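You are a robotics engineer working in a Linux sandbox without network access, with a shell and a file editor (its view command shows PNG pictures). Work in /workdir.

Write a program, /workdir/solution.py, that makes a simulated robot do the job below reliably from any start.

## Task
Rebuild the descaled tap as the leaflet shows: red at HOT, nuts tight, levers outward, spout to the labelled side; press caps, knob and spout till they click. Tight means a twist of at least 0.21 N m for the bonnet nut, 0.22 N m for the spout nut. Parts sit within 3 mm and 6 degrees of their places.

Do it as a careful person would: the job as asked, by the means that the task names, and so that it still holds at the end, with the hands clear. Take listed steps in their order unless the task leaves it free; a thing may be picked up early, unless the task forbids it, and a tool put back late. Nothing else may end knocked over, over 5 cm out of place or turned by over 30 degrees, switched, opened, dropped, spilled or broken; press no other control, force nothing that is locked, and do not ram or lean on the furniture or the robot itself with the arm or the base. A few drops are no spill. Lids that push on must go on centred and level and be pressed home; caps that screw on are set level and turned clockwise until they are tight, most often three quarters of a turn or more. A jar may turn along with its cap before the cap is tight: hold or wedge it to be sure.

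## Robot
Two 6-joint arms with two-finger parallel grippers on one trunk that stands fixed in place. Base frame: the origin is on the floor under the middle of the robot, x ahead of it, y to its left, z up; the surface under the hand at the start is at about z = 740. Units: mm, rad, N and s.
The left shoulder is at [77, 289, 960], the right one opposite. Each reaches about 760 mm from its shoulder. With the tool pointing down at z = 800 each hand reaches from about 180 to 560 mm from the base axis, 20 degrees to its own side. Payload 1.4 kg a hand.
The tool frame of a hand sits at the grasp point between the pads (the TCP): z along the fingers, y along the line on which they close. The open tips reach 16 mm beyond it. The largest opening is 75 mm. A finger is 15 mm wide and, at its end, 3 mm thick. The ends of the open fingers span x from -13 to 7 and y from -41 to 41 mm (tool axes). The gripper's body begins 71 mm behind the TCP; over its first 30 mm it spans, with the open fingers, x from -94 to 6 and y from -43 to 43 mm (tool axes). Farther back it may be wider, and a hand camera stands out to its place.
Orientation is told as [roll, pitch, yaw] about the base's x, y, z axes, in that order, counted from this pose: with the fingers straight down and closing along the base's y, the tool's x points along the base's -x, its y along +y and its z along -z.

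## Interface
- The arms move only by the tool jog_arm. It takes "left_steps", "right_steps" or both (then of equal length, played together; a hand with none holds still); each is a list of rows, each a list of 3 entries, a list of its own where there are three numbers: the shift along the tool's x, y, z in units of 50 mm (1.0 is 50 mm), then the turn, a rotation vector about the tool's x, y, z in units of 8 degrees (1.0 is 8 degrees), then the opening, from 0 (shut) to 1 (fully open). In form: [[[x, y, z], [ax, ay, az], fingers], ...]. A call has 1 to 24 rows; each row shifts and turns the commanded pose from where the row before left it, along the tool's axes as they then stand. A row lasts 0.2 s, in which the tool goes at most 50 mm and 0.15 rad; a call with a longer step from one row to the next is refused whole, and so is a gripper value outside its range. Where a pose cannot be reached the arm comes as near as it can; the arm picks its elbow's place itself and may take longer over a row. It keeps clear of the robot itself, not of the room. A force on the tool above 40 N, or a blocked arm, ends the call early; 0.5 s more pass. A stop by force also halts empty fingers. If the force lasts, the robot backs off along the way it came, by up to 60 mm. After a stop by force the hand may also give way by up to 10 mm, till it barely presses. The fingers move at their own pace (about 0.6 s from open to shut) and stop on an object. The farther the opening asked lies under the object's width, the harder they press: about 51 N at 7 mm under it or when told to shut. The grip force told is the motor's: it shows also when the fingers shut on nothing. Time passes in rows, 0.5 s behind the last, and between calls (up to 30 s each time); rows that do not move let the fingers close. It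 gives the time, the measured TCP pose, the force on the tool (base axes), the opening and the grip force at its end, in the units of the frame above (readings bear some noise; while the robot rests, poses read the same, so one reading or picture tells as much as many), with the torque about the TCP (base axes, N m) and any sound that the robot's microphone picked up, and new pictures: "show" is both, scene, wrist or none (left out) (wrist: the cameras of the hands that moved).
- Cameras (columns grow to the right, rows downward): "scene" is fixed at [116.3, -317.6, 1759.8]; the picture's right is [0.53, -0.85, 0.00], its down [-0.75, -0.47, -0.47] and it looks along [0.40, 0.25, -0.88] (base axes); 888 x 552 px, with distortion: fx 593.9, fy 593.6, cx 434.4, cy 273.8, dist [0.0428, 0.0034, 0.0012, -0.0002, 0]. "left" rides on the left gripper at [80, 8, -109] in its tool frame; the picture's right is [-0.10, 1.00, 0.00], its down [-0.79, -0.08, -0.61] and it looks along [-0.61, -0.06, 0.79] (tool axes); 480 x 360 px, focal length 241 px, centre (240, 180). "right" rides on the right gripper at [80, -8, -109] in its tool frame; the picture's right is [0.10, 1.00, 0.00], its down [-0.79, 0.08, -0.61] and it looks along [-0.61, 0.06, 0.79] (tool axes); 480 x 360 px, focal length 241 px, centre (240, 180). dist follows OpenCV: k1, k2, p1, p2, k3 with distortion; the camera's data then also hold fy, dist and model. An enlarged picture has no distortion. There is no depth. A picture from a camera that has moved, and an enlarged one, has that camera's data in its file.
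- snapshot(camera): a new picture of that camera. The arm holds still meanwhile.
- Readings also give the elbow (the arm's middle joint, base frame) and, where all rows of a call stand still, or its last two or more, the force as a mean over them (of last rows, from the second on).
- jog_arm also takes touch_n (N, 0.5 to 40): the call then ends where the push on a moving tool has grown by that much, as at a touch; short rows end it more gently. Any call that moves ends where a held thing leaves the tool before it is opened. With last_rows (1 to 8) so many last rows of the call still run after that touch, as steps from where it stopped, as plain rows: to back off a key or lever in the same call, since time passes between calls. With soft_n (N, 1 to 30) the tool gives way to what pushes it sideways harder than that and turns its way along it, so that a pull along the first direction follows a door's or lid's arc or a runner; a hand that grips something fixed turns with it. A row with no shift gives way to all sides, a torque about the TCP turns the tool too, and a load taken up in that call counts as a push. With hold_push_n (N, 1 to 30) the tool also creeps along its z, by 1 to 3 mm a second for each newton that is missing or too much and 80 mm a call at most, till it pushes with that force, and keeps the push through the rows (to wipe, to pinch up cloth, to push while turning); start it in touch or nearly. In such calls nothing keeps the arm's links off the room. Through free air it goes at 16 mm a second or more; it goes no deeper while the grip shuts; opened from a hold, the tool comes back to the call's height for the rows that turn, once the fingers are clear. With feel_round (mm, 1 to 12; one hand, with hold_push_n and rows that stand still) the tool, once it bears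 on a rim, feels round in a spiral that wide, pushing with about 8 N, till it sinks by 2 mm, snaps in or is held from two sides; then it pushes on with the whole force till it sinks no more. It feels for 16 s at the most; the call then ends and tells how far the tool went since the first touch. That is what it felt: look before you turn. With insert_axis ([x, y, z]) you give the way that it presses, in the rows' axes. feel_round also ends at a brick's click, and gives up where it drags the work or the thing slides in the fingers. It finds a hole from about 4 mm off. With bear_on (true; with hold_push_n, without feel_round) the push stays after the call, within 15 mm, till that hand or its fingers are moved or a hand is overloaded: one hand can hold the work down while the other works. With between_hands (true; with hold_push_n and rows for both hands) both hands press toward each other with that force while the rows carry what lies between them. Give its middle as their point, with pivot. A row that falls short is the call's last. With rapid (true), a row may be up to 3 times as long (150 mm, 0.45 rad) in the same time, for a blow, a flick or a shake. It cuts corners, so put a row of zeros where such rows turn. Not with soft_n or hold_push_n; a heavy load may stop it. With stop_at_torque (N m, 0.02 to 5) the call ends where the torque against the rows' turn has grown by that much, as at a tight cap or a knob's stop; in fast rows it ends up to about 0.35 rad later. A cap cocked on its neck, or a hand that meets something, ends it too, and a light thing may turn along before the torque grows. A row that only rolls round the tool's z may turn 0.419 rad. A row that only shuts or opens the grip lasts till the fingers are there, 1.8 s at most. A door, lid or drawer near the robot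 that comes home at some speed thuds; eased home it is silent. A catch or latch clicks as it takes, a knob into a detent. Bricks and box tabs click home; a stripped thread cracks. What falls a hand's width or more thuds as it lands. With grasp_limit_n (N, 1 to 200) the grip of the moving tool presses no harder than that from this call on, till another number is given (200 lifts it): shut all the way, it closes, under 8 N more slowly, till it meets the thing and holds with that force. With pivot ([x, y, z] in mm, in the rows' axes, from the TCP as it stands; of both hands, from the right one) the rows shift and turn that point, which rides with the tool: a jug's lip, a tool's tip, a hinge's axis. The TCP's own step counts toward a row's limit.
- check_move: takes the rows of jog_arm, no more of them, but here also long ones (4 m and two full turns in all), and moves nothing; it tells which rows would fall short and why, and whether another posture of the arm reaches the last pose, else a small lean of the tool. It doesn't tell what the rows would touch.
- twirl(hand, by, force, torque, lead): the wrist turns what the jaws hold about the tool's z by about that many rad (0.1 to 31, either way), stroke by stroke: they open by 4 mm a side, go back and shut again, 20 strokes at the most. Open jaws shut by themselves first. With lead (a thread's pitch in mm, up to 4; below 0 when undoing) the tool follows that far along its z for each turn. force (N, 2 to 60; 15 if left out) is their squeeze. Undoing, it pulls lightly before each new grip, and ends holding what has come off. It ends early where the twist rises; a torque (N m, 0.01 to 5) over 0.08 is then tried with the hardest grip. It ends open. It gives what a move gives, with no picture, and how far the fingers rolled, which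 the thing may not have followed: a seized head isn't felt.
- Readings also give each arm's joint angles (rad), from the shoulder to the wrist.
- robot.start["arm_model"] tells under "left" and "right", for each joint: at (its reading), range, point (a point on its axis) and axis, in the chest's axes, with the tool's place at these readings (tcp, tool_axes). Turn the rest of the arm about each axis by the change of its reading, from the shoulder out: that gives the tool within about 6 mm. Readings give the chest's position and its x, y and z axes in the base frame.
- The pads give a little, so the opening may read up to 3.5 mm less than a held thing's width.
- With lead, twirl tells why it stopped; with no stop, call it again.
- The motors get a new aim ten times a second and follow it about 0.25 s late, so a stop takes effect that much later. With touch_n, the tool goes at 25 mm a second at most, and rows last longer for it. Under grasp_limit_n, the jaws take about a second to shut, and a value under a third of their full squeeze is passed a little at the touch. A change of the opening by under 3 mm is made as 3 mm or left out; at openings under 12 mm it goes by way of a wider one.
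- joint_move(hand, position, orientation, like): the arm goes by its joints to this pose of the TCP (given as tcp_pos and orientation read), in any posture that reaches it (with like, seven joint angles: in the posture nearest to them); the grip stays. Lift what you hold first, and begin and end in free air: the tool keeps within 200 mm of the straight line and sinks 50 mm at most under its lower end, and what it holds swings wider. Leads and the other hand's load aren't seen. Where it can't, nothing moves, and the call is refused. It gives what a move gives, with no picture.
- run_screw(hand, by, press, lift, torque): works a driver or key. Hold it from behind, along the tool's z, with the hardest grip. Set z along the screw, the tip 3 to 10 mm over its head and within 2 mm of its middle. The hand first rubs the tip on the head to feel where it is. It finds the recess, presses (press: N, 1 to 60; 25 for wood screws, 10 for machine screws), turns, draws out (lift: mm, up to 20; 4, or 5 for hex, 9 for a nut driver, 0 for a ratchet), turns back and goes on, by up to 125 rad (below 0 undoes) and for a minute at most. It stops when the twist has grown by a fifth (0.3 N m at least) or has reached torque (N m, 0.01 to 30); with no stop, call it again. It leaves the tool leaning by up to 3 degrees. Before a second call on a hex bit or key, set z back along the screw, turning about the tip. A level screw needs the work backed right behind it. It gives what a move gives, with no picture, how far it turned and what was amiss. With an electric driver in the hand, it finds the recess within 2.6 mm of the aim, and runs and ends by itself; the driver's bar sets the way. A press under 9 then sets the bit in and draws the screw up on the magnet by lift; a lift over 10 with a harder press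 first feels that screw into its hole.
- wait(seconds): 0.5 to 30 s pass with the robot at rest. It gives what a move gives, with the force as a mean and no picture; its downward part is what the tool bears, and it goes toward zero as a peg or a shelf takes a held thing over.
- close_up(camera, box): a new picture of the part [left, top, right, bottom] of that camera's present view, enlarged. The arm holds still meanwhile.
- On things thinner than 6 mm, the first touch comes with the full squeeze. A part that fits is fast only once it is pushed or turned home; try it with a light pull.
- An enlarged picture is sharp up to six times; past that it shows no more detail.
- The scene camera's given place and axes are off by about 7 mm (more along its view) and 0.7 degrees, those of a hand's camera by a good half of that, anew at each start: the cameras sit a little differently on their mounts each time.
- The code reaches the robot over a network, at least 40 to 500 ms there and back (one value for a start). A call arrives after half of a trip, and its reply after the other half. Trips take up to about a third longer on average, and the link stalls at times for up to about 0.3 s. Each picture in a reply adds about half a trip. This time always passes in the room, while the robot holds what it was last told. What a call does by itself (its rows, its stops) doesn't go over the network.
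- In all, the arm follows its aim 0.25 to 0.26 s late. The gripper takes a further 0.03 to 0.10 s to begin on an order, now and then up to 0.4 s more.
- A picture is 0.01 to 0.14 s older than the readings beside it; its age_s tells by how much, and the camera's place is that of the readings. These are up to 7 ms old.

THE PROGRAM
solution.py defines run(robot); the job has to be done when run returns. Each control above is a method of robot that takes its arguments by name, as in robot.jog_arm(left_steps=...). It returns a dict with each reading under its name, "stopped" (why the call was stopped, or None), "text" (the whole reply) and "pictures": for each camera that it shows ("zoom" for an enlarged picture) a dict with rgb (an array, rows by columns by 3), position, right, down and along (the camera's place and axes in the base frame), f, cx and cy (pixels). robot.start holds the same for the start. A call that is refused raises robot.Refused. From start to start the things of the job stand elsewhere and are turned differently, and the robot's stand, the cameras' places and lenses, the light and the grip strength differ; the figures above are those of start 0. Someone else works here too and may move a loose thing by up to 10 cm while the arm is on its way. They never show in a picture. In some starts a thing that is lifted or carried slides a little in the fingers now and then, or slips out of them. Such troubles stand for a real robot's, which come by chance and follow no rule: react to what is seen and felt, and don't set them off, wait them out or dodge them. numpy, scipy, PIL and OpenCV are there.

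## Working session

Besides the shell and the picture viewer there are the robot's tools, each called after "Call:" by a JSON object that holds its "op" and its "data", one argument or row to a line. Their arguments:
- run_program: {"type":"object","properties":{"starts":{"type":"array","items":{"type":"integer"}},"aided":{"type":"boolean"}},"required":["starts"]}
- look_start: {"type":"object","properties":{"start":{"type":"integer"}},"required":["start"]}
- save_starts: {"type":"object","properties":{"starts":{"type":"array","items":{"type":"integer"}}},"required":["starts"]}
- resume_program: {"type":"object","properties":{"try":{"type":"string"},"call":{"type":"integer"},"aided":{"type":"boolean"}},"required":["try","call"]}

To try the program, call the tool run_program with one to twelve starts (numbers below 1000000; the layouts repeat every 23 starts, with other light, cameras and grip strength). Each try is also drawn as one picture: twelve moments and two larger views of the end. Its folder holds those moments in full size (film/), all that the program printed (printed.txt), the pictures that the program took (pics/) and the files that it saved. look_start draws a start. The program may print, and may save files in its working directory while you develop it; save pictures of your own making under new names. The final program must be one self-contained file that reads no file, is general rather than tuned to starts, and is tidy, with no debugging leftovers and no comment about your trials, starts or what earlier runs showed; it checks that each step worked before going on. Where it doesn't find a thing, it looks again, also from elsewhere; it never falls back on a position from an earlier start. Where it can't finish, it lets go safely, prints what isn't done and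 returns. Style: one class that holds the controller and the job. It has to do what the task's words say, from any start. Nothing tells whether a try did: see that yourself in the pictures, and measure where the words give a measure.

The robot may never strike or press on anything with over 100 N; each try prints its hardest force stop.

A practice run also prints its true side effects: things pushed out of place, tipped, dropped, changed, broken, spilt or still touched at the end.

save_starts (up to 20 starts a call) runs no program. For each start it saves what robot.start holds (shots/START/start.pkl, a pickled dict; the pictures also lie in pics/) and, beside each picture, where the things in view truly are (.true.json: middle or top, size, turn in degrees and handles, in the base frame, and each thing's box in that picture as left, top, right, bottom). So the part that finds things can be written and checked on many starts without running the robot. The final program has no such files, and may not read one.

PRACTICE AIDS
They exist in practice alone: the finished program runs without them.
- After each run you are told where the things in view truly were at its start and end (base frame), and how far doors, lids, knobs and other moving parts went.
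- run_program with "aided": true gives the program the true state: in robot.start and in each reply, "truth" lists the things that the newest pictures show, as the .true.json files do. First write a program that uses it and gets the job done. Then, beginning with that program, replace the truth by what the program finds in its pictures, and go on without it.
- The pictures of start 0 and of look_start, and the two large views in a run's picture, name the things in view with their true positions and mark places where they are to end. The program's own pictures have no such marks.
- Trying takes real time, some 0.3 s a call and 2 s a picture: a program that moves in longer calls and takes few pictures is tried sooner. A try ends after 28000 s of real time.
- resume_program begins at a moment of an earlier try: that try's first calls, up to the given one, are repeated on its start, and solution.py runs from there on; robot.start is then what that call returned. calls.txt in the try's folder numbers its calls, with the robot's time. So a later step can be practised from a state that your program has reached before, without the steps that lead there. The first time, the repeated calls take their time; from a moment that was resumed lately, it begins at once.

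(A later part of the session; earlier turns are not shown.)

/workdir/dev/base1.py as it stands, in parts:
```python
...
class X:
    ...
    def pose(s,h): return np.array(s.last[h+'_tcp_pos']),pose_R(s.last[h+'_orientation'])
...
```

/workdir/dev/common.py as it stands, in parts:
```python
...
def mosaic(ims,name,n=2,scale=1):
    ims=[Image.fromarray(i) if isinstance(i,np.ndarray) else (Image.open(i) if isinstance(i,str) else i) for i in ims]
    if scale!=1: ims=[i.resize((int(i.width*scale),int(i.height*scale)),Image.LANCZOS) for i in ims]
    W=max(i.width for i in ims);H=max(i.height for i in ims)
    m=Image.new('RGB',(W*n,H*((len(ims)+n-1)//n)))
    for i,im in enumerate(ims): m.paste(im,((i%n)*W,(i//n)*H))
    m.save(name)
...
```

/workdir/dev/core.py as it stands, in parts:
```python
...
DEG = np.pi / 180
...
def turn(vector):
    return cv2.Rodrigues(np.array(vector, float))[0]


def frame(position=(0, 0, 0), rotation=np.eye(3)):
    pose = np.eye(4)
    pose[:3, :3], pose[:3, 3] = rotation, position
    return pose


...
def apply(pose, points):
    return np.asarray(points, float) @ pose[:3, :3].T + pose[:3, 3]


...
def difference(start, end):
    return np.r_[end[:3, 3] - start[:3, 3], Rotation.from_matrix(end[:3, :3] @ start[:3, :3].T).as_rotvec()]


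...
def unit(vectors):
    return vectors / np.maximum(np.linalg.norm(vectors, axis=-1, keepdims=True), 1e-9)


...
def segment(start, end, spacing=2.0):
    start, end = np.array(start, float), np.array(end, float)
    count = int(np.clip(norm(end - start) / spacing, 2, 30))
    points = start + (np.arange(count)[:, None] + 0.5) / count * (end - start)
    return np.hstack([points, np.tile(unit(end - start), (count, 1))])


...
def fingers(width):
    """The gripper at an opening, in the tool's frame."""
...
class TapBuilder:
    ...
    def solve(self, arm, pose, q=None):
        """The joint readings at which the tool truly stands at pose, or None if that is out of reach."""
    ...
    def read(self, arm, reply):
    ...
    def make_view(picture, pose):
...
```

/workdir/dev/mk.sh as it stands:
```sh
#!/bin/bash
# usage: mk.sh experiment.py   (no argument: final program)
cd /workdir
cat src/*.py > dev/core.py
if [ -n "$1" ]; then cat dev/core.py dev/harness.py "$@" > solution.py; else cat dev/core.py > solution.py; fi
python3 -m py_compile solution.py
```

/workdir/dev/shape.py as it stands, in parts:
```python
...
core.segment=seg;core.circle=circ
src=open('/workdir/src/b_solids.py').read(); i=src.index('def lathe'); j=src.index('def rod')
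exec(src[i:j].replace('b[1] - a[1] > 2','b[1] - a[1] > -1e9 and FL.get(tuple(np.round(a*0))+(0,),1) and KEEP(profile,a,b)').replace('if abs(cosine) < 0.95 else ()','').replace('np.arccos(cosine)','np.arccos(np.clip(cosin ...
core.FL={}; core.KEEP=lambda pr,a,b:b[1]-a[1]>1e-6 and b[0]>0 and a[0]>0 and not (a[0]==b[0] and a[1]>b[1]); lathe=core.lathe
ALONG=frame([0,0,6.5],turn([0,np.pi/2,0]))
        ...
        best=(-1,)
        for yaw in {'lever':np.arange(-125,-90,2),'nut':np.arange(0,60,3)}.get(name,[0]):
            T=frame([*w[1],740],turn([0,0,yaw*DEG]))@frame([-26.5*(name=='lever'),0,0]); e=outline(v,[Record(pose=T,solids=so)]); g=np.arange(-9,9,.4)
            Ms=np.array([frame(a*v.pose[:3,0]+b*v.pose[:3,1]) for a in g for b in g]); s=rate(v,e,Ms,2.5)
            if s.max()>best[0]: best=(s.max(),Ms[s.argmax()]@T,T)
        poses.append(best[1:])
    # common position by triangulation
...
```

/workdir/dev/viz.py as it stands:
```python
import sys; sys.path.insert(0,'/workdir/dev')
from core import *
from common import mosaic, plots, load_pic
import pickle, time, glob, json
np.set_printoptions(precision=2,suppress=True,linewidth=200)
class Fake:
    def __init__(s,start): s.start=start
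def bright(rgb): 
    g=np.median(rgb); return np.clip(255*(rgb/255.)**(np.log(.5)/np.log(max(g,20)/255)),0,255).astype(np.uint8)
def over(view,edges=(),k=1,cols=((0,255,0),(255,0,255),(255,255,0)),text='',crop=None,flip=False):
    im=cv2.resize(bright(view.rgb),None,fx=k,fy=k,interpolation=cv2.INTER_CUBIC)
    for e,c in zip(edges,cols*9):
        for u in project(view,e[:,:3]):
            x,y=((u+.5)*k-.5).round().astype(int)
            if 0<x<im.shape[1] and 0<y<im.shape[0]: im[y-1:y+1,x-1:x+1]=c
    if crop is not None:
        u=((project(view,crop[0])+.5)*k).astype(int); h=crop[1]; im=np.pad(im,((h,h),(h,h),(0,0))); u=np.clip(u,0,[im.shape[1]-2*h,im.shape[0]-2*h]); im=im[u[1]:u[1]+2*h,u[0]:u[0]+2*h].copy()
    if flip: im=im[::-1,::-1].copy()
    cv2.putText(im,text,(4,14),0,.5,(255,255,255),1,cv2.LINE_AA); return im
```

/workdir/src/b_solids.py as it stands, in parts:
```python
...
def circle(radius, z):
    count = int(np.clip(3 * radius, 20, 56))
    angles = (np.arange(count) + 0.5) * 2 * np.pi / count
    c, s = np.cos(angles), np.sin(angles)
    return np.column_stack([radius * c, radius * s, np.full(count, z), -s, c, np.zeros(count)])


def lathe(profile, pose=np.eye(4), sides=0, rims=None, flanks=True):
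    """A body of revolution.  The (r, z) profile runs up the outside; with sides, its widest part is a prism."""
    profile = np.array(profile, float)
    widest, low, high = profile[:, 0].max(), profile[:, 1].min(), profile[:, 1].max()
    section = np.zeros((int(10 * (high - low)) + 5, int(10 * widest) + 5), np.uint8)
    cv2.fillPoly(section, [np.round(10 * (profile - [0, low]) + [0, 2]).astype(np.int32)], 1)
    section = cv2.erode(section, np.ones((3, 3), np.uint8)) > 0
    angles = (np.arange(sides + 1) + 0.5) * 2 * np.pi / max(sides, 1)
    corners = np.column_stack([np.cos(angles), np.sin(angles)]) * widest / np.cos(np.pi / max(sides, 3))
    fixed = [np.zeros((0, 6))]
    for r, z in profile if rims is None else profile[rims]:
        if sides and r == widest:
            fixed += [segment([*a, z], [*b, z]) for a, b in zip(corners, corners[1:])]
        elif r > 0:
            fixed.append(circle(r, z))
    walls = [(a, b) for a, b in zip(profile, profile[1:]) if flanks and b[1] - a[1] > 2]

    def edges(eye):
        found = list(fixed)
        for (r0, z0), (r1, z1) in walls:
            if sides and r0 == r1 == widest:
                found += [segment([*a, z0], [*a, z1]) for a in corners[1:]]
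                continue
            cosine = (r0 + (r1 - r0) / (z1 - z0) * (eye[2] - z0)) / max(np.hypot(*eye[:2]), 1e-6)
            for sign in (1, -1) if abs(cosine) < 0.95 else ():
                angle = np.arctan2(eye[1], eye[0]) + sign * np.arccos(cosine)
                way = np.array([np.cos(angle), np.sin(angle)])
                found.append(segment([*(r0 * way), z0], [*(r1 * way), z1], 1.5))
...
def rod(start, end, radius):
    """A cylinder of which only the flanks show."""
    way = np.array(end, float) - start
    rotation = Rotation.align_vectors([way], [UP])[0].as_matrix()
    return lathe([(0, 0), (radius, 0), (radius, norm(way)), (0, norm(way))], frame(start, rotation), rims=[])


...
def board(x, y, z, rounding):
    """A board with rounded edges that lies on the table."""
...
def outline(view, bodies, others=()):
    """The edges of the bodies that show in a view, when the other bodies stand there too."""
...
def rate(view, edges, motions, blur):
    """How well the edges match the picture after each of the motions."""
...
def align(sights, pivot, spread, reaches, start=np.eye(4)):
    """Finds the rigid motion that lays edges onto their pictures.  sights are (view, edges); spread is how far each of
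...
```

View /workdir/m1.png

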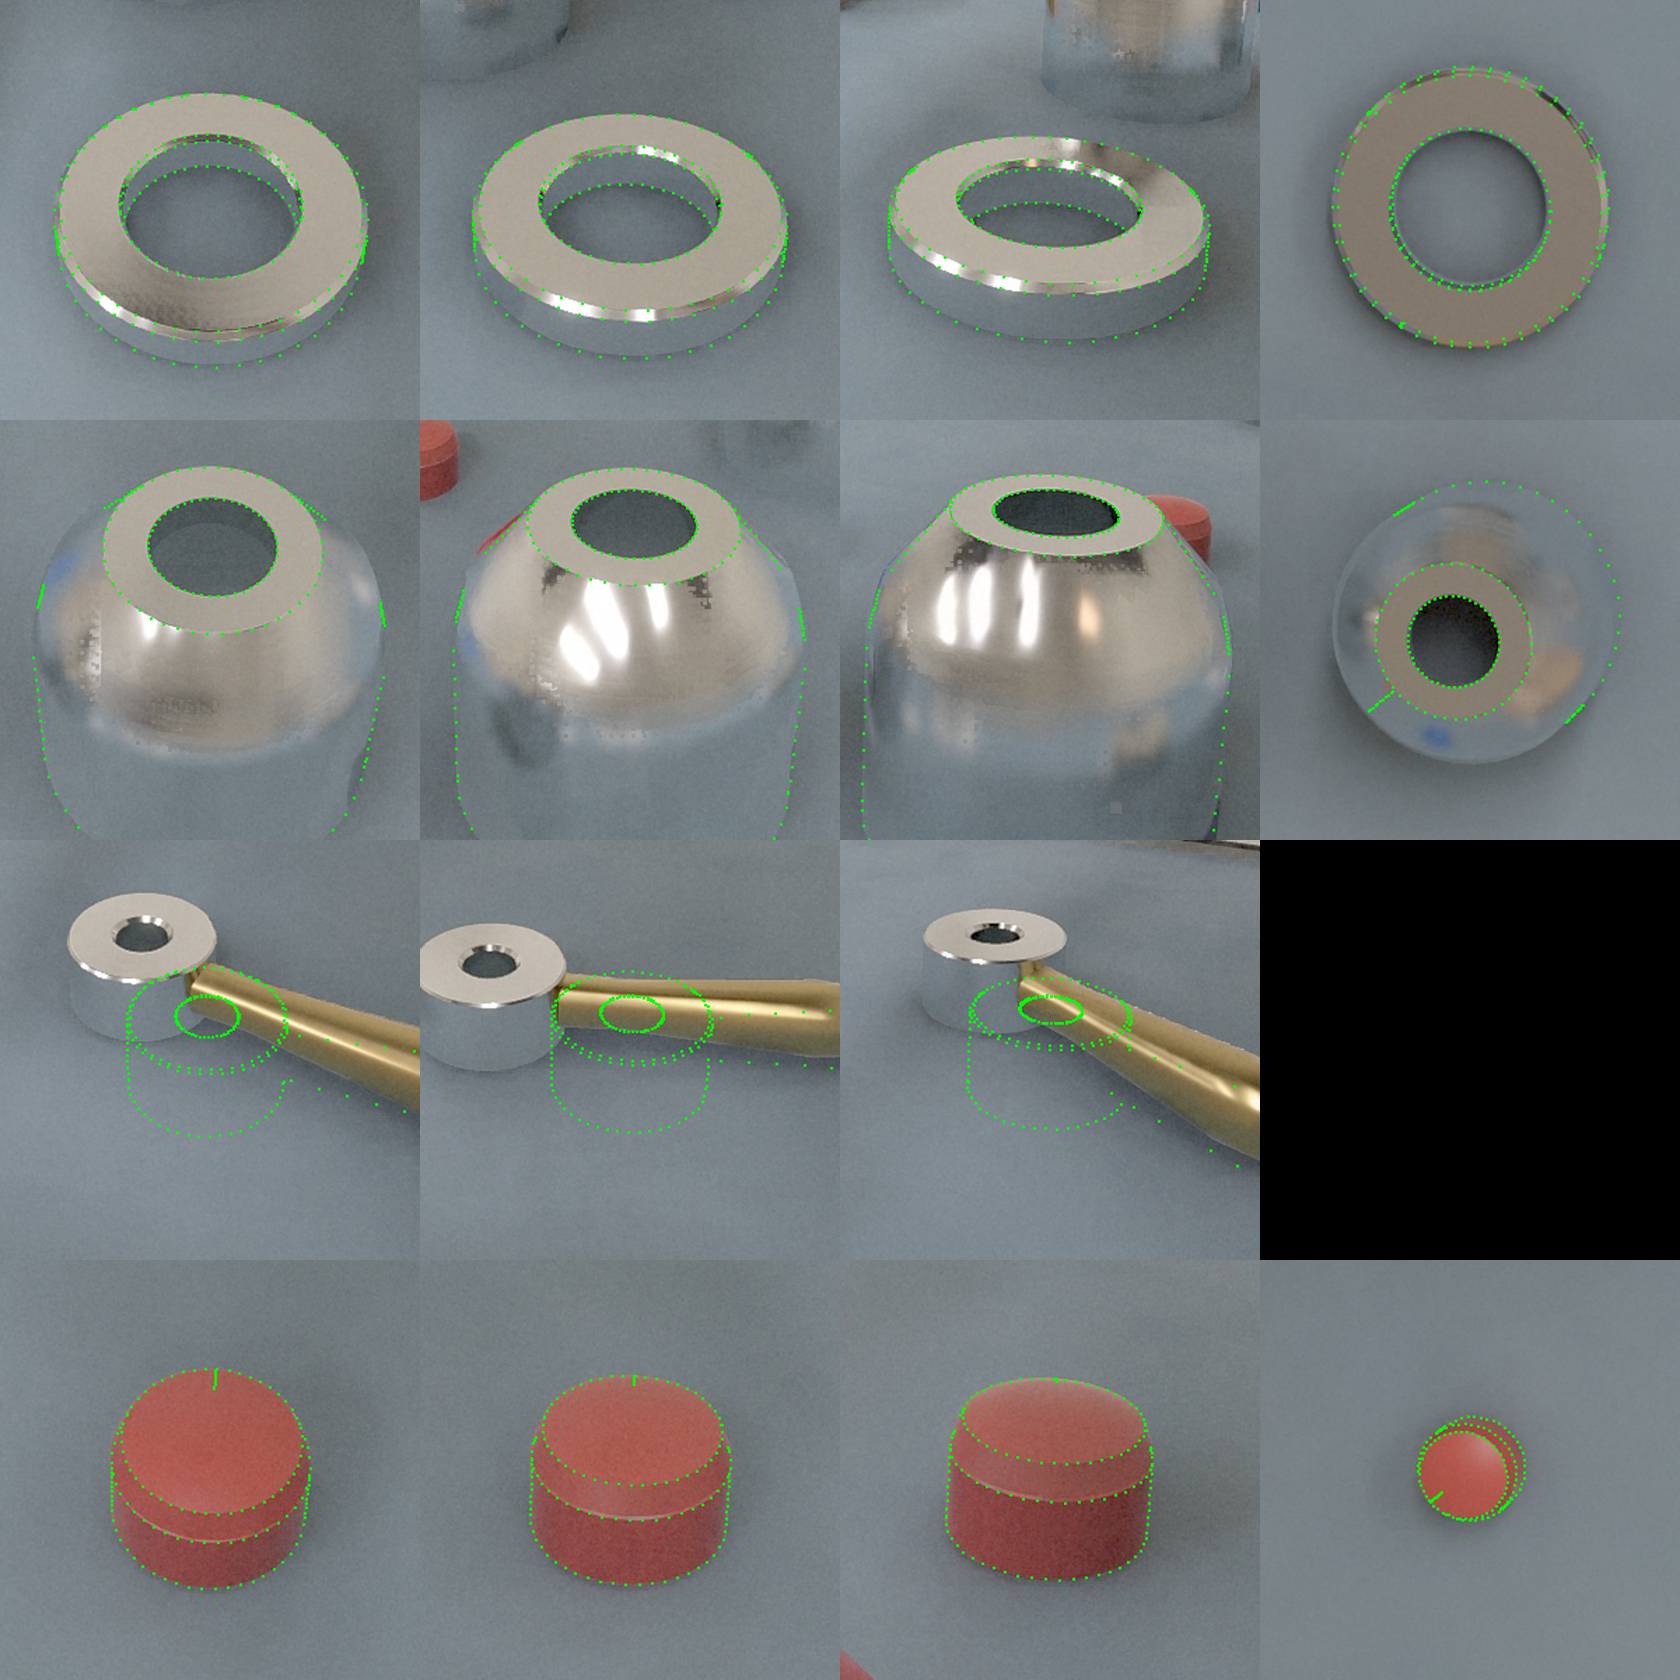

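```bash
cd /workdir && python3 - <<'E'
s=open('dev/shape.py').read()
s=s.replace("core.KEEP=lambda pr,a,b:b[1]-a[1]>1e-6 and b[0]>0 and a[0]>0 and not (a[0]==b[0] and a[1]>b[1])","core.KEEP=lambda pr,a,b:b[1]!=a[1] and b[0]>0 and a[0]>0")
s=s.replace("np.arccos(np.clip(cosine,-1,1))')","np.arccos(np.clip(cosine,-1,1))').replace('found.append(segment([*(r0 * way), z0], [*(r1 * way), z1], 1.5))','found.append(segment([*(r0 * way), z0], [*(r1 * way), z1], 1.5)+(0 if abs(cosine)<.95 and z1-z0>2 else np.array([0,0,-5000,0,0,0])))')")
s=s.replace("g=np.arange(-9,9,.4)","g=np.arange(-12,12,.4)").replace("np.arange(-125,-90,2)","np.arange(-140,-90,2)")
s=s.replace("poses.append(best[1:])","poses.append(best[1:]); print(np.degrees(np.arctan2(best[1][1,0],best[1][0,0])).round(),round(float(best[0]),2),end=' ')")
open('dev/shape.py','w').write(s)
E
python3 dev/shape.py lever knob snut washer seal nut cart rod spout | cut -c1-250
```

```text
-110.0 0.78 -110.0 0.74 -110.0 0.66 pos [ 666.04 -215.11  740.91] [[1.4, -3.6, 0.5], [0.6, 0.8, 0.8], [-2.1, 2.8, -0.3]]
lever {'r': 12.5, 'c': -0.14, 'ri': 4.23, 'ci': 0.1, 'h0': 3.82, 'h1': 6.23, 'x1': 56.0, 'x2': 62.08, 'h2': 5.53, 'x3': 64.83, 'h3': 1.98, 'hz': 7.39} [ 0.    0.   -0.01] [[-0.8, -0.3, 0.2], [0.8, -0.1, -0.6], [0.5, 0.4, -0.6]]
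0.0 0.28 0.0 0.37 0.0 0.53 pos [ 666.12 -385.28  740.66] [[0.6, -2.0, 1.0], [1.1, -0.5, 1.7], [-1.7, 2.6, -2.0]]
knob {'r': 7.98, 'g': 7.88, 'z1': 15.08, 'r2': 7.0, 'z2': 18.36, 'r3': 4.45, 'z3': 20.25} [-0. -0. -0.] [[0.2, -0.6, -0.1], [0.1, 0.5, -0.2], [-0.5, -0.3, 0.0]]
0.0 0.52 0.0 0.47 0.0 0.54 pos [ 518.16 -481.01  740.29] [[-1.2, 1.6, -1.1], [0.6, -0.0, 0.5], [0.6, -1.6, 0.9]]
snut {'r': 17.64, 'z1': 28.03, 'h': 39.78, 'rt': 13.2, 'ri': 5.58, 'ci': 1.2, 'ciz': 1.63} [-0. -0. -0.] [[1.0, -0.5, -0.9], [-0.4, 0.1, 0.7], [-0.8, -0.1, 0.0]]
0.0 0.66 0.0 0.64 0.0 0.52 pos [402.51 106.02 739.85] [[-0.7, -0.2, -0.3], [0.7, 0.2, 0.3], [-0.0, 0.1, -0.1]]
washer {'r': 8.26, 'c': -0.04, 'ri': 3.85, 'ci': 0.09} [-0.    0.01 -0.02] [[-0.1, 0.2, -0.1], [-0.3, 0.2, -0.1], [-1.0, 0.1, -0.1], [-0.0, -0.1, -0.0], [0.0, 0.1, -0.3], [0.1, 0.1, -0.1]]
0.0 0.74 0.0 0.68 0.0 0.62 pos [419.52  44.68 739.72] [[-0.0, 0.5, -0.2], [0.3, 0.0, 0.1], [-0.3, -0.5, -0.2]]
seal {'r': 12.46, 'c': -0.21, 'ri': 9.19, 'ci': 0.01} [-0.01  0.03 -0.03] [[-0.6, 0.4, 0.3], [-0.6, 1.1, 0.4], [-0.9, 0.4, -0.3], [-0.1, -0.1, -0.1], [0.1, -0.0, -0.6], [0.1, 0.4, -0.3]]
0.0 0.57 0.0 0.52 0.0 0.47 pos [428.86 273.31 739.53] [[-0.6, -1.2, -0.3], [0.9, 1.0, 0.2], [-0.3, 0.2, -0.4]]
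nut {'r': 16.02, 'h': 14.01, 'ri': 7.83, 't': 3.98} [ 0.01 -0.02 -0.01] [[0.6, 0.0, -0.9], [-0.1, -0.6, -0.9], [-0.7, -0.9, -0.6], [0.1, -0.0, -0.0], [0.1, -0.0, 0.2], [0.1, -0.0, 0.1]]
0.0 0.71 0.0 0.63 0.0 0.55 pos [578.71 280.06 739.73] [[0.7, -0.3, 0.4], [-0.3, 0.2, -0.3], [-0.4, 0.1, -0.4]]
cart {'rf': 11.41, 'zf': 43.89, 'rb': 7.48, 'zb': 59.84, 'cb': 0.99, 'rs': 3.91, 'cs': 1.02, 'zs': 80.22} [-0.01  0.04 -0.1 ] [[1.2, 0.3, -2.7], [0.4, 0.4, -2.0], [-0.1, 0.8, -1.4], [-0.2, -0.5, -0.2], [-0.1, -0.6, -0.2], [-0.0, 0.9, -0.5]]
0.0 0.53 0.0 0.53 0.0 0.56 pos [580.85 167.95 739.82] [[-0.5, -0.3, -0.2], [0.2, 0.7, -0.5], [0.3, -0.4, 0.6]]
rod {'r': 2.93, 'c': 0.95} [-0.01  0.01 -0.02] [[-0.5, 0.3, -0.7], [-0.3, 0.5, -1.1], [0.0, 0.4, -0.7]]
0.0 0.51 0.0 0.46 0.0 0.38 pos [577.19 114.06 739.29] [[0.1, 0.5, -0.2], [-0.3, 1.0, -1.8], [0.1, -1.5, 1.3]]
spout {'rc': 12.4, 'z1': 44.84, 'z2': 47.74, 'r': 9.28} [-0.02 -0.   -0.04] [[-0.2, 0.0, -0.6], [-0.3, 0.4, -0.3], [0.0, -0.4, -1.1], [-0.3, -0.3, -0.1], [0.3, 0.2, 0.1], [0.0, 0.3, -0.2]]
```

View /workdir/m1.png

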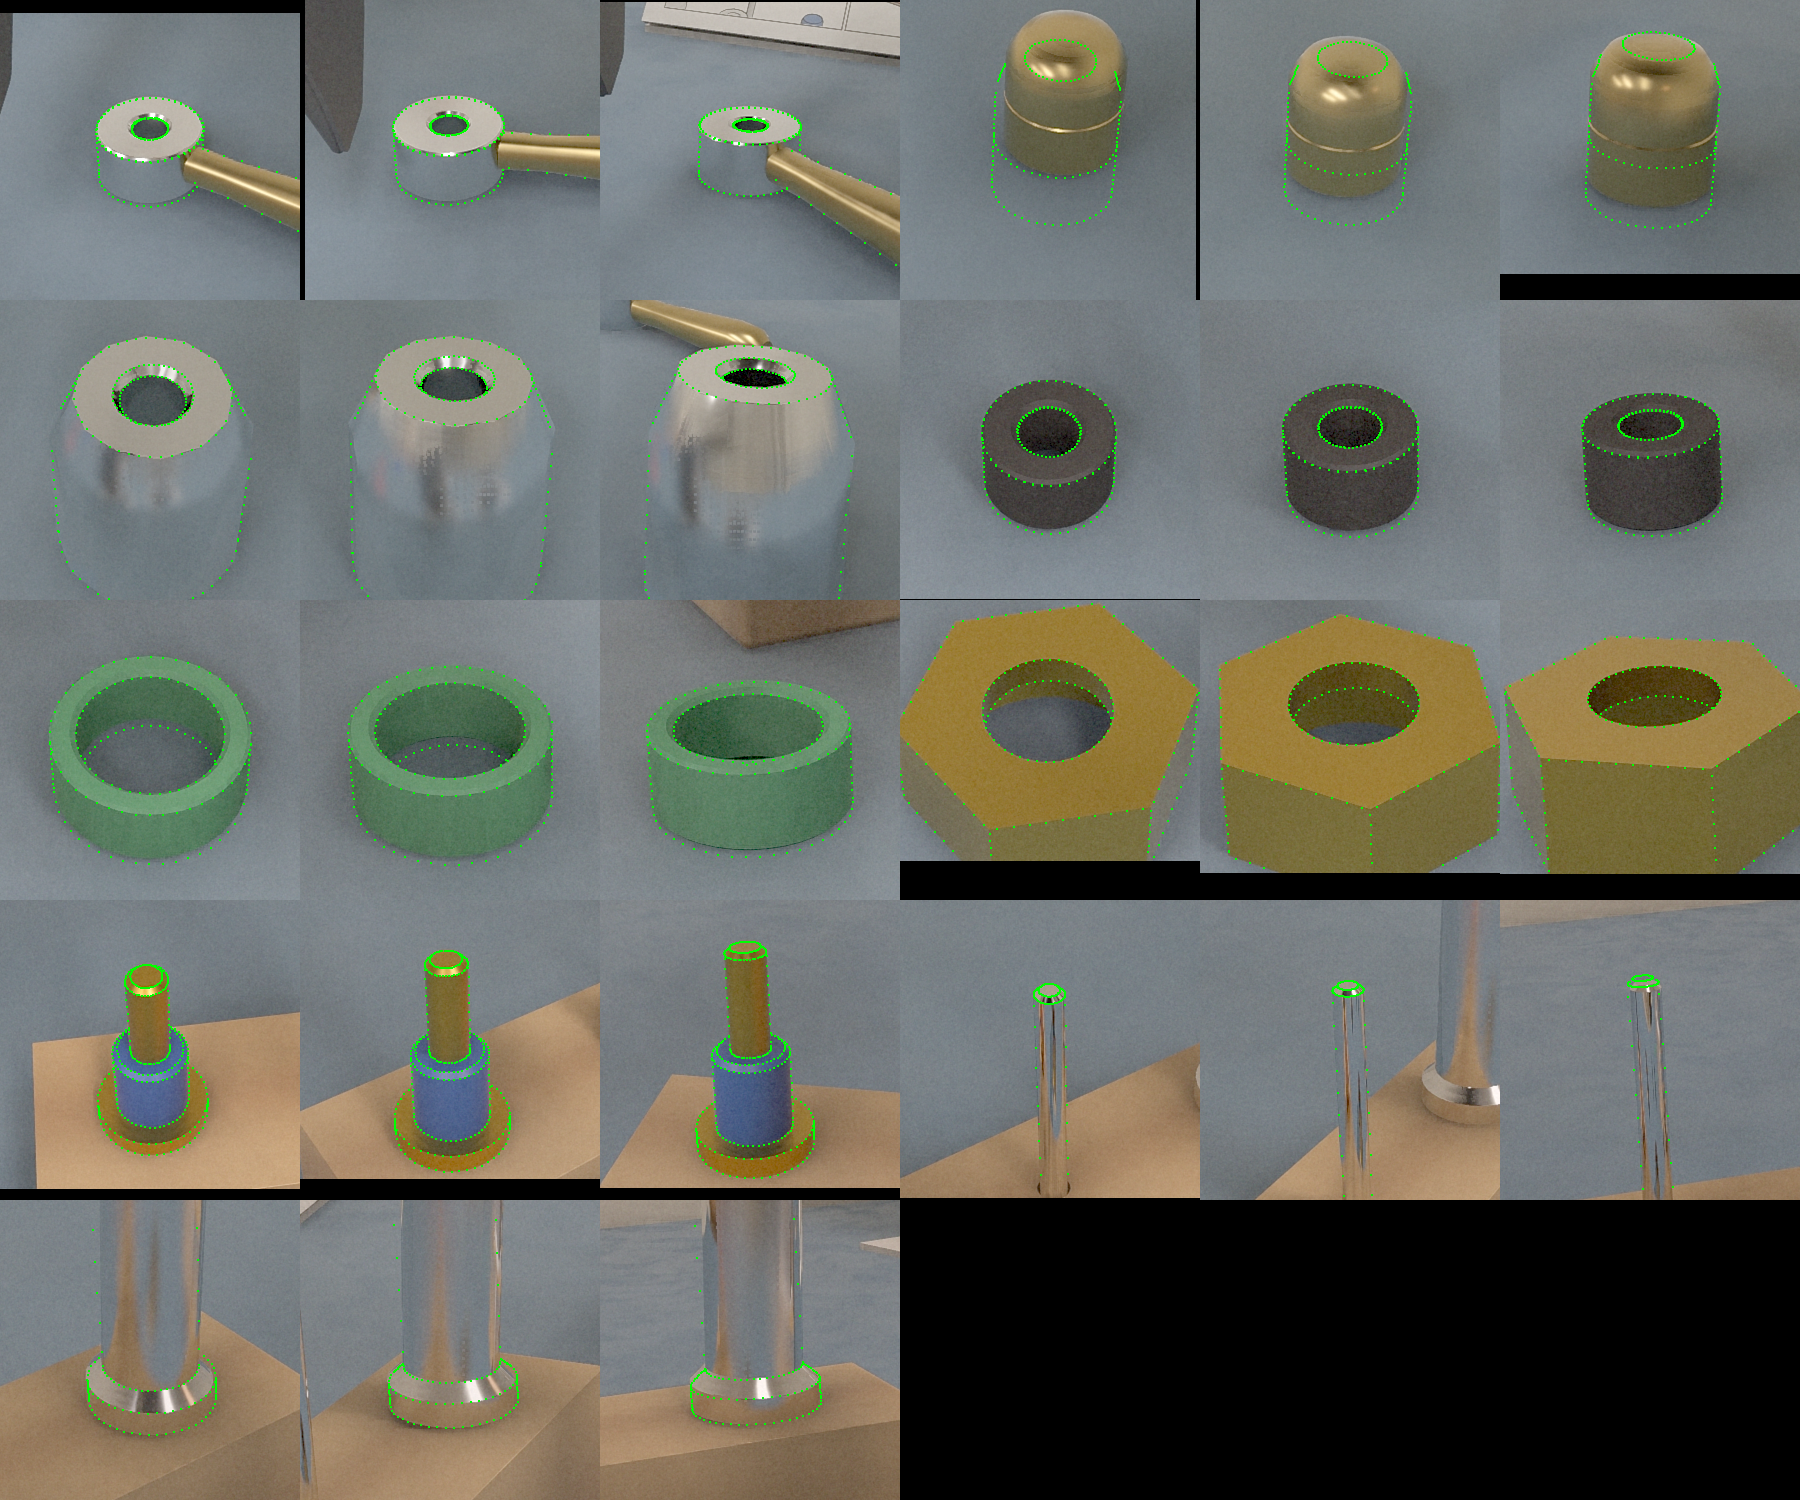

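```bash
cd /workdir && python3 - <<'E'
s=open('src/b_solids.py').read()
s=s.replace("""    walls = [(a, b) for a, b in zip(profile, profile[1:]) if flanks and b[1] - a[1] > 2]

    def edges(eye):
        found = list(fixed)
""","""    walls = [(a, b) for a, b in zip(profile, profile[1:]) if b[1] - a[1] > 2]

    def edges(eye):
        found = list(fixed)
        for i in bends:
            ring = circle(*profile[i])
            ray = eye - ring[:, :3]
            outward = (ray[:, :2] * ring[:, :2]).sum(1) / profile[i, 0]
            below, above = (dz * outward - dr * ray[:, 2] for dr, dz in np.diff(profile[i - 1:i + 2], axis=0))
            found.append(ring[below * above < 0])
""").replace("rims=None, flanks=True):\n    \"\"\"A body of revolution.  The (r, z) profile runs up the outside; with sides, its widest part is a prism.\"\"\"","rims=None, bends=()):\n    \"\"\"A body of revolution.  The (r, z) profile runs up the outside; with sides, its widest part is a prism.  Of its\n    corners, the rims always show as edges and the bends only as outline.\"\"\"")
open('src/b_solids.py','w').write(s)
E
cat > src/b_uparts.py <<'E'

def spout_solids():
    solids = [lathe([(0, 0), (3.7, 0), (4.7, 1), (4.7, STUB), (12.4, STUB), (12.4, STUB + 6), (9.3, STUB + 9),
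                     (9.3, STUB + RISER), (0, STUB + RISER)], rims=[1, 2, 4, 5, 6])]
    angles = np.linspace(0, np.pi, 11)
    bow = np.column_stack([BOW * (1 - np.cos(angles)), 0 * angles, STUB + RISER + BOW * np.sin(angles)])
    solids += [rod(a, b, 9.3) for a, b in zip(bow, bow[1:])]
    return solids + [lathe([(0, -DROP), (10.5, -DROP), (10.5, 10 - DROP), (9.3, 10 - DROP), (9.3, 0), (0, 0)], frame(bow[-1]),
                           rims=[1, 2])]

STUB, RISER, BOW, DROP = 24, 85, 42, 35
SHAPES = {
    'ring': [lathe([(14.3, 0), (24, 0), (24.45, 0.45), (24.45, 6.9), (23.5, 8), (14.3, 8), (13.55, 7.1), (13.55, 0.8)],
                   rims=[2, 3, 4, 5, 6, 7])],
    'washer': [lathe([(3.5, 0), (7.8, 0), (8.25, 0.45), (8.25, 9.55), (7.8, 10), (4.3, 10), (3.5, 9.2)], rims=[2, 3, 6],
                     bends=[4])],
    'seal': [lathe([(9.9, 0), (12, 0), (12.45, 0.45), (12.45, 9.55), (12, 10), (9.9, 10), (9.2, 9.3), (9.2, 0.7)],
                   rims=[2, 3, 6, 7], bends=[4])],
    'cartridge': [lathe([(0, 0), (6.5, 0), (7.5, 1), (7.5, 14), (11.45, 14), (11.45, 18), (7.5, 18), (7.5, 33), (6.5, 34),
                         (3.9, 34), (3.9, 53), (2.9, 54), (0, 54)], rims=[2, 4, 5, 6, 7, 9, 10, 11], bends=[8])],
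    'bonnet nut': [lathe([(13.2, 0), (16, 0), (16, 14), (7.83, 14), (7.83, 10), (13.2, 10)], sides=6, rims=[1, 2, 3])],
    'spout nut': [lathe([(13.2, 0), (17.9, 0), (17.9, 28), (13.2, 40), (6.8, 40), (5.55, 38.5), (5.55, 30), (13.2, 22)],
                        rims=[1, 3, 4, 5])],
    'bell': [lathe([(21, 0), (23.45, 0), (23.45, 25), (22.3, 30), (19, 36.5), (13.5, 42), (7.95, 42), (7.95, 39), (21, 27)],
                   rims=[1, 5, 6], bends=[2, 3, 4])],
    'lever': [lathe([(4.2, 0), (12, 0), (12.5, 0.5), (12.5, 12.5), (12, 13), (5.1, 13), (4.2, 12.1)], rims=[2, 3, 5, 6]),
              lathe([(0, 12), (3.8, 12), (6.2, 56), (5.4, 62), (2.3, 65.3), (0, 65.3)],
                    frame([0, 0, 7], turn([0, np.pi / 2, 0])), rims=[4], bends=[2, 3])],
    'cap': [lathe([(0, 0), (8.95, 0), (8.95, 7.2), (8.05, 10.25), (4.5, 11.6), (0, 12)], rims=[1, 2, 3], bends=[4])],
    'rod': [lathe([(0, 0), (2, 0), (2.95, 1), (2.95, 89), (2, 90), (0, 90)], rims=[2, 3, 4])],
    'knob': [lathe([(0, 0), (8, 0), (8, 8), (8, 14.5), (7.2, 17.3), (5, 19.3), (0, 20)], rims=[1, 2], bends=[3, 4, 5])],
    'spout': spout_solids(),
}

E
dev/mk.sh exp/lib.py exp/e2.py; cat > dev/t5.py <<'E'
from viz import *
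def full(v):
    w=TapBuilder.make_view(dict(rgb=v.rgb,f=v.f,cx=v.centre[0]+.5,cy=v.centre[1]+.5),v.pose); w.grain=v.grain; return w
if __name__=='__main__':
  V=pickle.load(open('runs/010_start4/log.pkl','rb'))['out']['v']; ims=[]
  sp=Record(pose=frame([579,114,778-24],turn([0,0,np.pi])),solids=SHAPES['spout']); rk=Record(pose=frame([580,195,740]),solids=board(25,115,38,1))
  for v in V:
    if v[0]=='spout':
        w=full(v[3]); ims.append(over(w,[outline(w,[sp]),outline(w,[rk])],k=1.6,flip=True))
    if v[0]=='knob':
        w=full(v[4]); k=Record(pose=frame([666,-385,740]),solids=SHAPES['knob']); e=outline(w,[k]); g=np.arange(-15,15,.4)
        Ms=np.array([frame([a,b,0]) for a in g for b in g]); M=Ms[rate(w,e,Ms,2.5).argmax()]; M,I,s=align([(w,e)],k.pose[:3,3],[9,9,1,.003,.003,.001],(4,3,2,1.5),M); k.pose=M@k.pose; print(k.pose[:3,3],s)
        ims.append(over(w,[outline(w,[k])],k=2,flip=True,crop=(apply(k.pose,[0,0,10]),200)))
  mosaic([ims[3],ims[4],ims[5],np.hstack(ims[:2])],'m1.png',2)
E
python3 dev/t5.py
```

```text
[ 678.44 -390.11  739.31] 0.8813559322033898
[ 674.98 -389.4   739.44] 0.8245614035087719
[ 665.84 -382.56  739.7 ] 0.9090909090909091
```

View /workdir/m1.png

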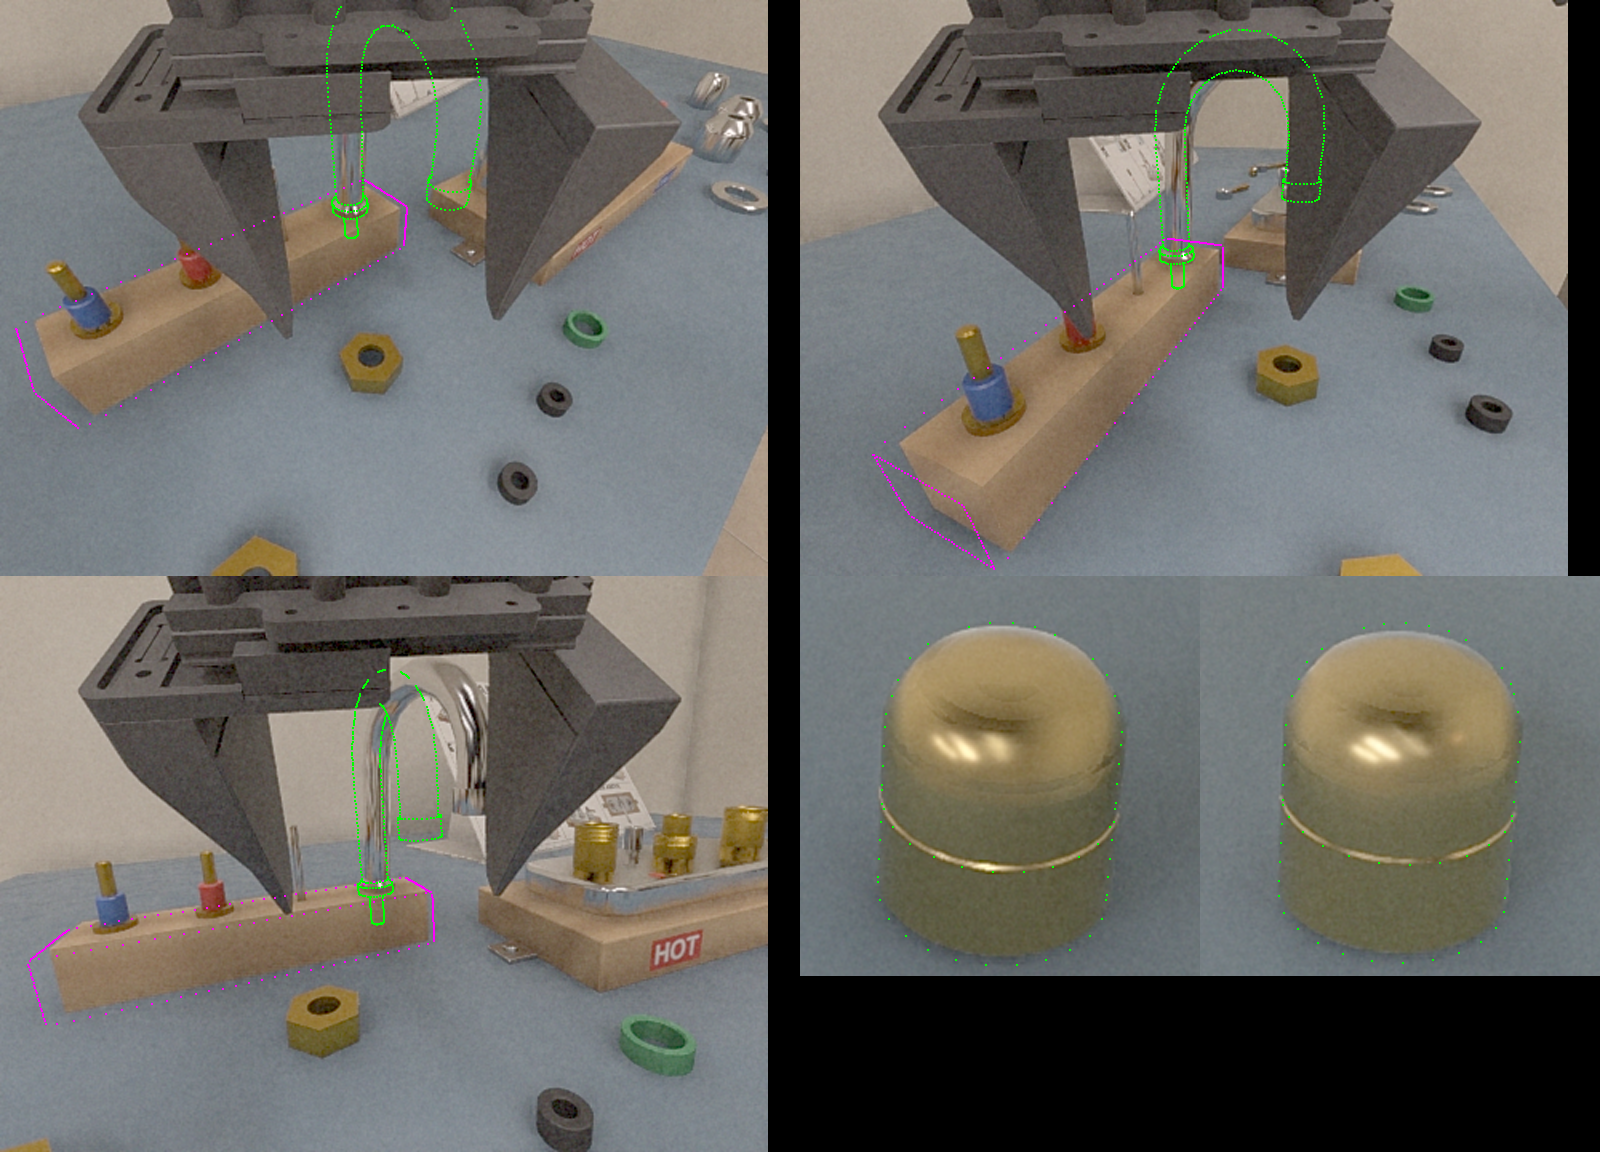

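```bash
cd /workdir && cat > dev/t6.py <<'E'
from t5 import *
L=pickle.load(open('runs/010_start4/log.pkl','rb')); V=L['out']['v']; b=TapBuilder(Fake(L['start']))
K={'ring':'ring','bell':'bell','lever':'lever','cap':'cap','knob':'knob','snut':'spout nut','washer':'washer','seal':'seal','nut':'bonnet nut','cart':'cartridge'}
for v in V:
    if v[0] not in K: continue
    w=full(v[4]); T=frame([*v[1],740+24*(v[0]=='cart')])
    if v[0]=='lever': T=T@frame([0,0,0],turn([0,0,-110*DEG]))@frame([-26.5,0,0])
    if v[0]=='nut': T=T@frame([0,0,0],turn([0,0,-120*DEG]))
    k=Record(pose=T,solids=SHAPES[K[v[0]]]); e=outline(w,[k]); g=np.arange(-14,14,.5); d=unit(T[:3,3]-w.pose[:3,3])
    Ms=np.array([frame(x*w.pose[:3,0]+y*w.pose[:3,1]+z*d) for x in g for y in g for z in range(-15,16,5)]); M=Ms[rate(w,e[::2],Ms,2.5).argmax()]
    M,I,s=align([(w,e)],T[:3,3],[20,20,20,.01,.01,.03],(4,3),M); k.pose=M@k.pose
    M,I,s=align([(w,outline(w,[k]))],k.pose[:3,3],[20,20,20,.01,.01,.03],(3,2,1.5)); k.pose=M@k.pose
    q=b.solve(getattr(b,v[2]),v[5]); dd=difference(T,k.pose)
    print(v[0],dd[:3],'along',(dd[:3]@d).round(1),'tilt',dd[3:5]/DEG,'share %.2f'%s,'sd',np.sqrt(d@np.linalg.inv(I)[:3,:3]@d).round(2),'q',None if q is None else q[1:4])
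E
python3 dev/t6.py
```

```text
ring [-2.83  0.88 -0.78] along -1.1 tilt [0.11 0.01] share 0.96 sd 0.33 q [0.42 2.12 0.51]
ring [-1.53 -0.79  1.48] along -1.7 tilt [-0.23  0.14] share 0.97 sd 0.32 q [0.22 2.43 0.1 ]
ring [-2.49 -3.46  0.66] along -3.3 tilt [-0.49  0.11] share 0.92 sd 0.3 q [ 0.16  2.68 -0.33]
bell [-2.94 -2.54 -0.78] along -0.7 tilt [-0.06  0.17] share 0.92 sd 0.28 q [0.69 1.57 0.78]
bell [-1.55 -3.03  1.03] along -0.4 tilt [-0.34 -0.09] share 0.92 sd 0.25 q [0.47 1.98 0.3 ]
bell [-4.31 -5.62 -0.4 ] along -4.1 tilt [-0.63  0.04] share 0.93 sd 0.28 q [ 0.38  2.25 -0.13]
lever [ 4.02 -9.71  1.7 ] along -0.8 tilt [-0.17 -0.14] share 0.92 sd 0.31 q None
lever [ 5.33 -5.33  1.07] along 3.9 tilt [ 0.21 -0.41] share 0.92 sd 0.45 q [1.28 0.6  0.89]
lever [-2.83 -5.73  2.25] along -6.0 tilt [-0.48 -0.12] share 0.85 sd 0.55 q [1.   1.24 0.26]
cap [-1.98 -3.63 -0.5 ] along -0.4 tilt [-0.08 -0.07] share 1.00 sd 0.77 q [1.09 0.9  1.05]
cap [-1.81 -3.36  0.96] along -0.4 tilt [-0.05 -0.15] share 0.97 sd 0.75 q [0.79 1.51 0.45]
cap [-2.05 -5.54  1.62] along -3.5 tilt [-0.38 -0.17] share 0.97 sd 0.68 q [ 0.67  1.84 -0.02]
knob [ 17.94 -15.33  -1.9 ] along 15.0 tilt [0.15 0.12] share 0.86 sd 0.98 q None
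knob [ 16.88 -16.58  -3.57] along 20.1 tilt [0.16 0.02] share 0.91 sd 0.97 q None
knob [ 7.82 -6.61 -2.61] along 6.3 tilt [0.03 0.29] share 0.69 sd 0.99 q [1.03 1.18 0.29]
snut [-0.9  -1.07 -2.71] along 1.9 tilt [ 0.08 -0.66] share 0.92 sd 0.35 q [1.01 0.99 1.04]
snut [-1.04 -2.65  0.86] along 0.1 tilt [-0.59 -0.36] share 0.89 sd 0.29 q [0.73 1.54 0.48]
snut [-1.84 -4.16  0.93] along -2.2 tilt [-0.9 -0.2] share 0.94 sd 0.31 q [0.6  1.88 0.  ]
washer [-5.62  0.21  0.5 ] along -3.3 tilt [-0.03  0.01] share 0.78 sd 0.78 q [0.67 1.72 0.68]
washer [-4.29  0.85  0.91] along -2.8 tilt [ 0.01 -0.19] share 0.84 sd 0.71 q [0.46 2.08 0.21]
washer [-6.97  0.57  0.73] along -6.4 tilt [0.3  0.19] share 0.87 sd 0.71 q [ 0.39  2.35 -0.24]
seal [-2.31 -0.16  0.82] along -1.7 tilt [-0.12  0.08] share 1.00 sd 0.5 q [0.82 1.44 0.8 ]
seal [-1.97  0.41  1.28] along -1.8 tilt [ 0.2  -0.34] share 0.99 sd 0.49 q [0.59 1.86 0.3 ]
seal [-4.86 -0.57  1.02] along -4.3 tilt [0.4  0.36] share 0.98 sd 0.46 q [ 0.5   2.15 -0.16]
nut [-8.27  1.19 -1.44] along -4.0 tilt [0.25 0.5 ] share 1.00 sd 0.33 q [0.61 1.83 0.63]
nut [-7.53  2.83 -1.01] along -5.3 tilt [ 0.81 -0.03] share 0.99 sd 0.34 q [0.4  2.17 0.19]
nut [-9.5   1.56 -1.27] along -7.3 tilt [0.93 0.83] share 1.00 sd 0.28 q [ 0.34  2.43 -0.27]
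cart [-4.25  5.04 -1.13] along -1.8 tilt [0.59 0.37] share 0.95 sd 0.6 q [1.09 0.7  1.18]
cart [-6.33  5.67 -0.76] along -5.4 tilt [0.91 0.26] share 0.95 sd 0.41 q [0.81 1.28 0.67]
cart [-7.03  5.6  -0.17] along -4.4 tilt [0.91 0.99] share 0.98 sd 0.31 q [0.64 1.67 0.19]
```

```bash
cd /workdir && cat > dev/t7.py <<'E'
from t5 import *
import core
from scipy.optimize import minimize
V=pickle.load(open('runs/010_start4/log.pkl','rb'))['out']['v']; cams=pickle.load(open('dev/scenecams.pkl','rb')); W=[]
for st in(4,2,7):
    L=pickle.load(open(f'runs/007_start{st}/log.pkl','rb')); Z=[e['reply']['pictures']['zoom'] for e in L['log'] if e['name']=='close_up' and e['args']['camera']=='scene']
    for i in(3,4): v=TapBuilder.make_view(Z[i],frame(cams[st][1],cams[st][0])); v.off=np.zeros(3);v.occ=[]; W.append(v)
for v in V:
    if v[0]=='spout': w=full(v[3]); w.off=np.array([-6,4,0.]); w.occ=[Record(pose=v[5],solids=fingers(75))]; W.append(w)
def mk(x,v):
    core.RISER,core.BOW,core.DROP=x[:3]
    return [Record(pose=frame(np.array([585,110,778])+v.off,turn([0,x[3]*DEG,0])@turn([0,0,np.pi]))@frame([0,0,-24]),solids=spout_solids()),Record(pose=frame(np.array([585,x[4],740])+v.off),solids=board(x[5],x[6],38,.5))]
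def cost(x,bl):
    return -sum(rate(v,e,np.eye(4)[None],bl*(1 if v.f>1000 else .4))[0] for v in W for e in [outline(v,mk(x,v),v.occ)] if len(e))
x=np.array([85,52,20,-2,192.5,22,110.])
for bl,st in((8,4),(4,2),(2,.8),(1.5,.3)):
    for it in range(2):
      for i in range(7):
        c=[x+np.eye(7)[i]*k*st*(.3 if i==3 else 1) for k in(-2,-1,0,1,2)]; x=c[np.argmin([cost(y,bl) for y in c])]
    print(x,cost(x,bl))
mosaic([over(v,[outline(v,mk(x,v),v.occ)],k=.7 if v.f>1000 else 1.1) for v in W[0:6:2]+W[6:]],'m1.png',3)
E
python3 dev/t7.py
```

```text
[ 85.   48.    8.   -2.  188.5  22.  110. ] -10.067790025487978
[ 87.   48.    8.   -3.2 190.5  22.  110. ] -7.489669963429701
[ 87.8  48.    8.   -3.2 189.7  22.  109.2] -5.9594388491280466
[ 88.1   48.     8.3   -3.38 189.7   22.   109.5 ] -5.591921523729236
```

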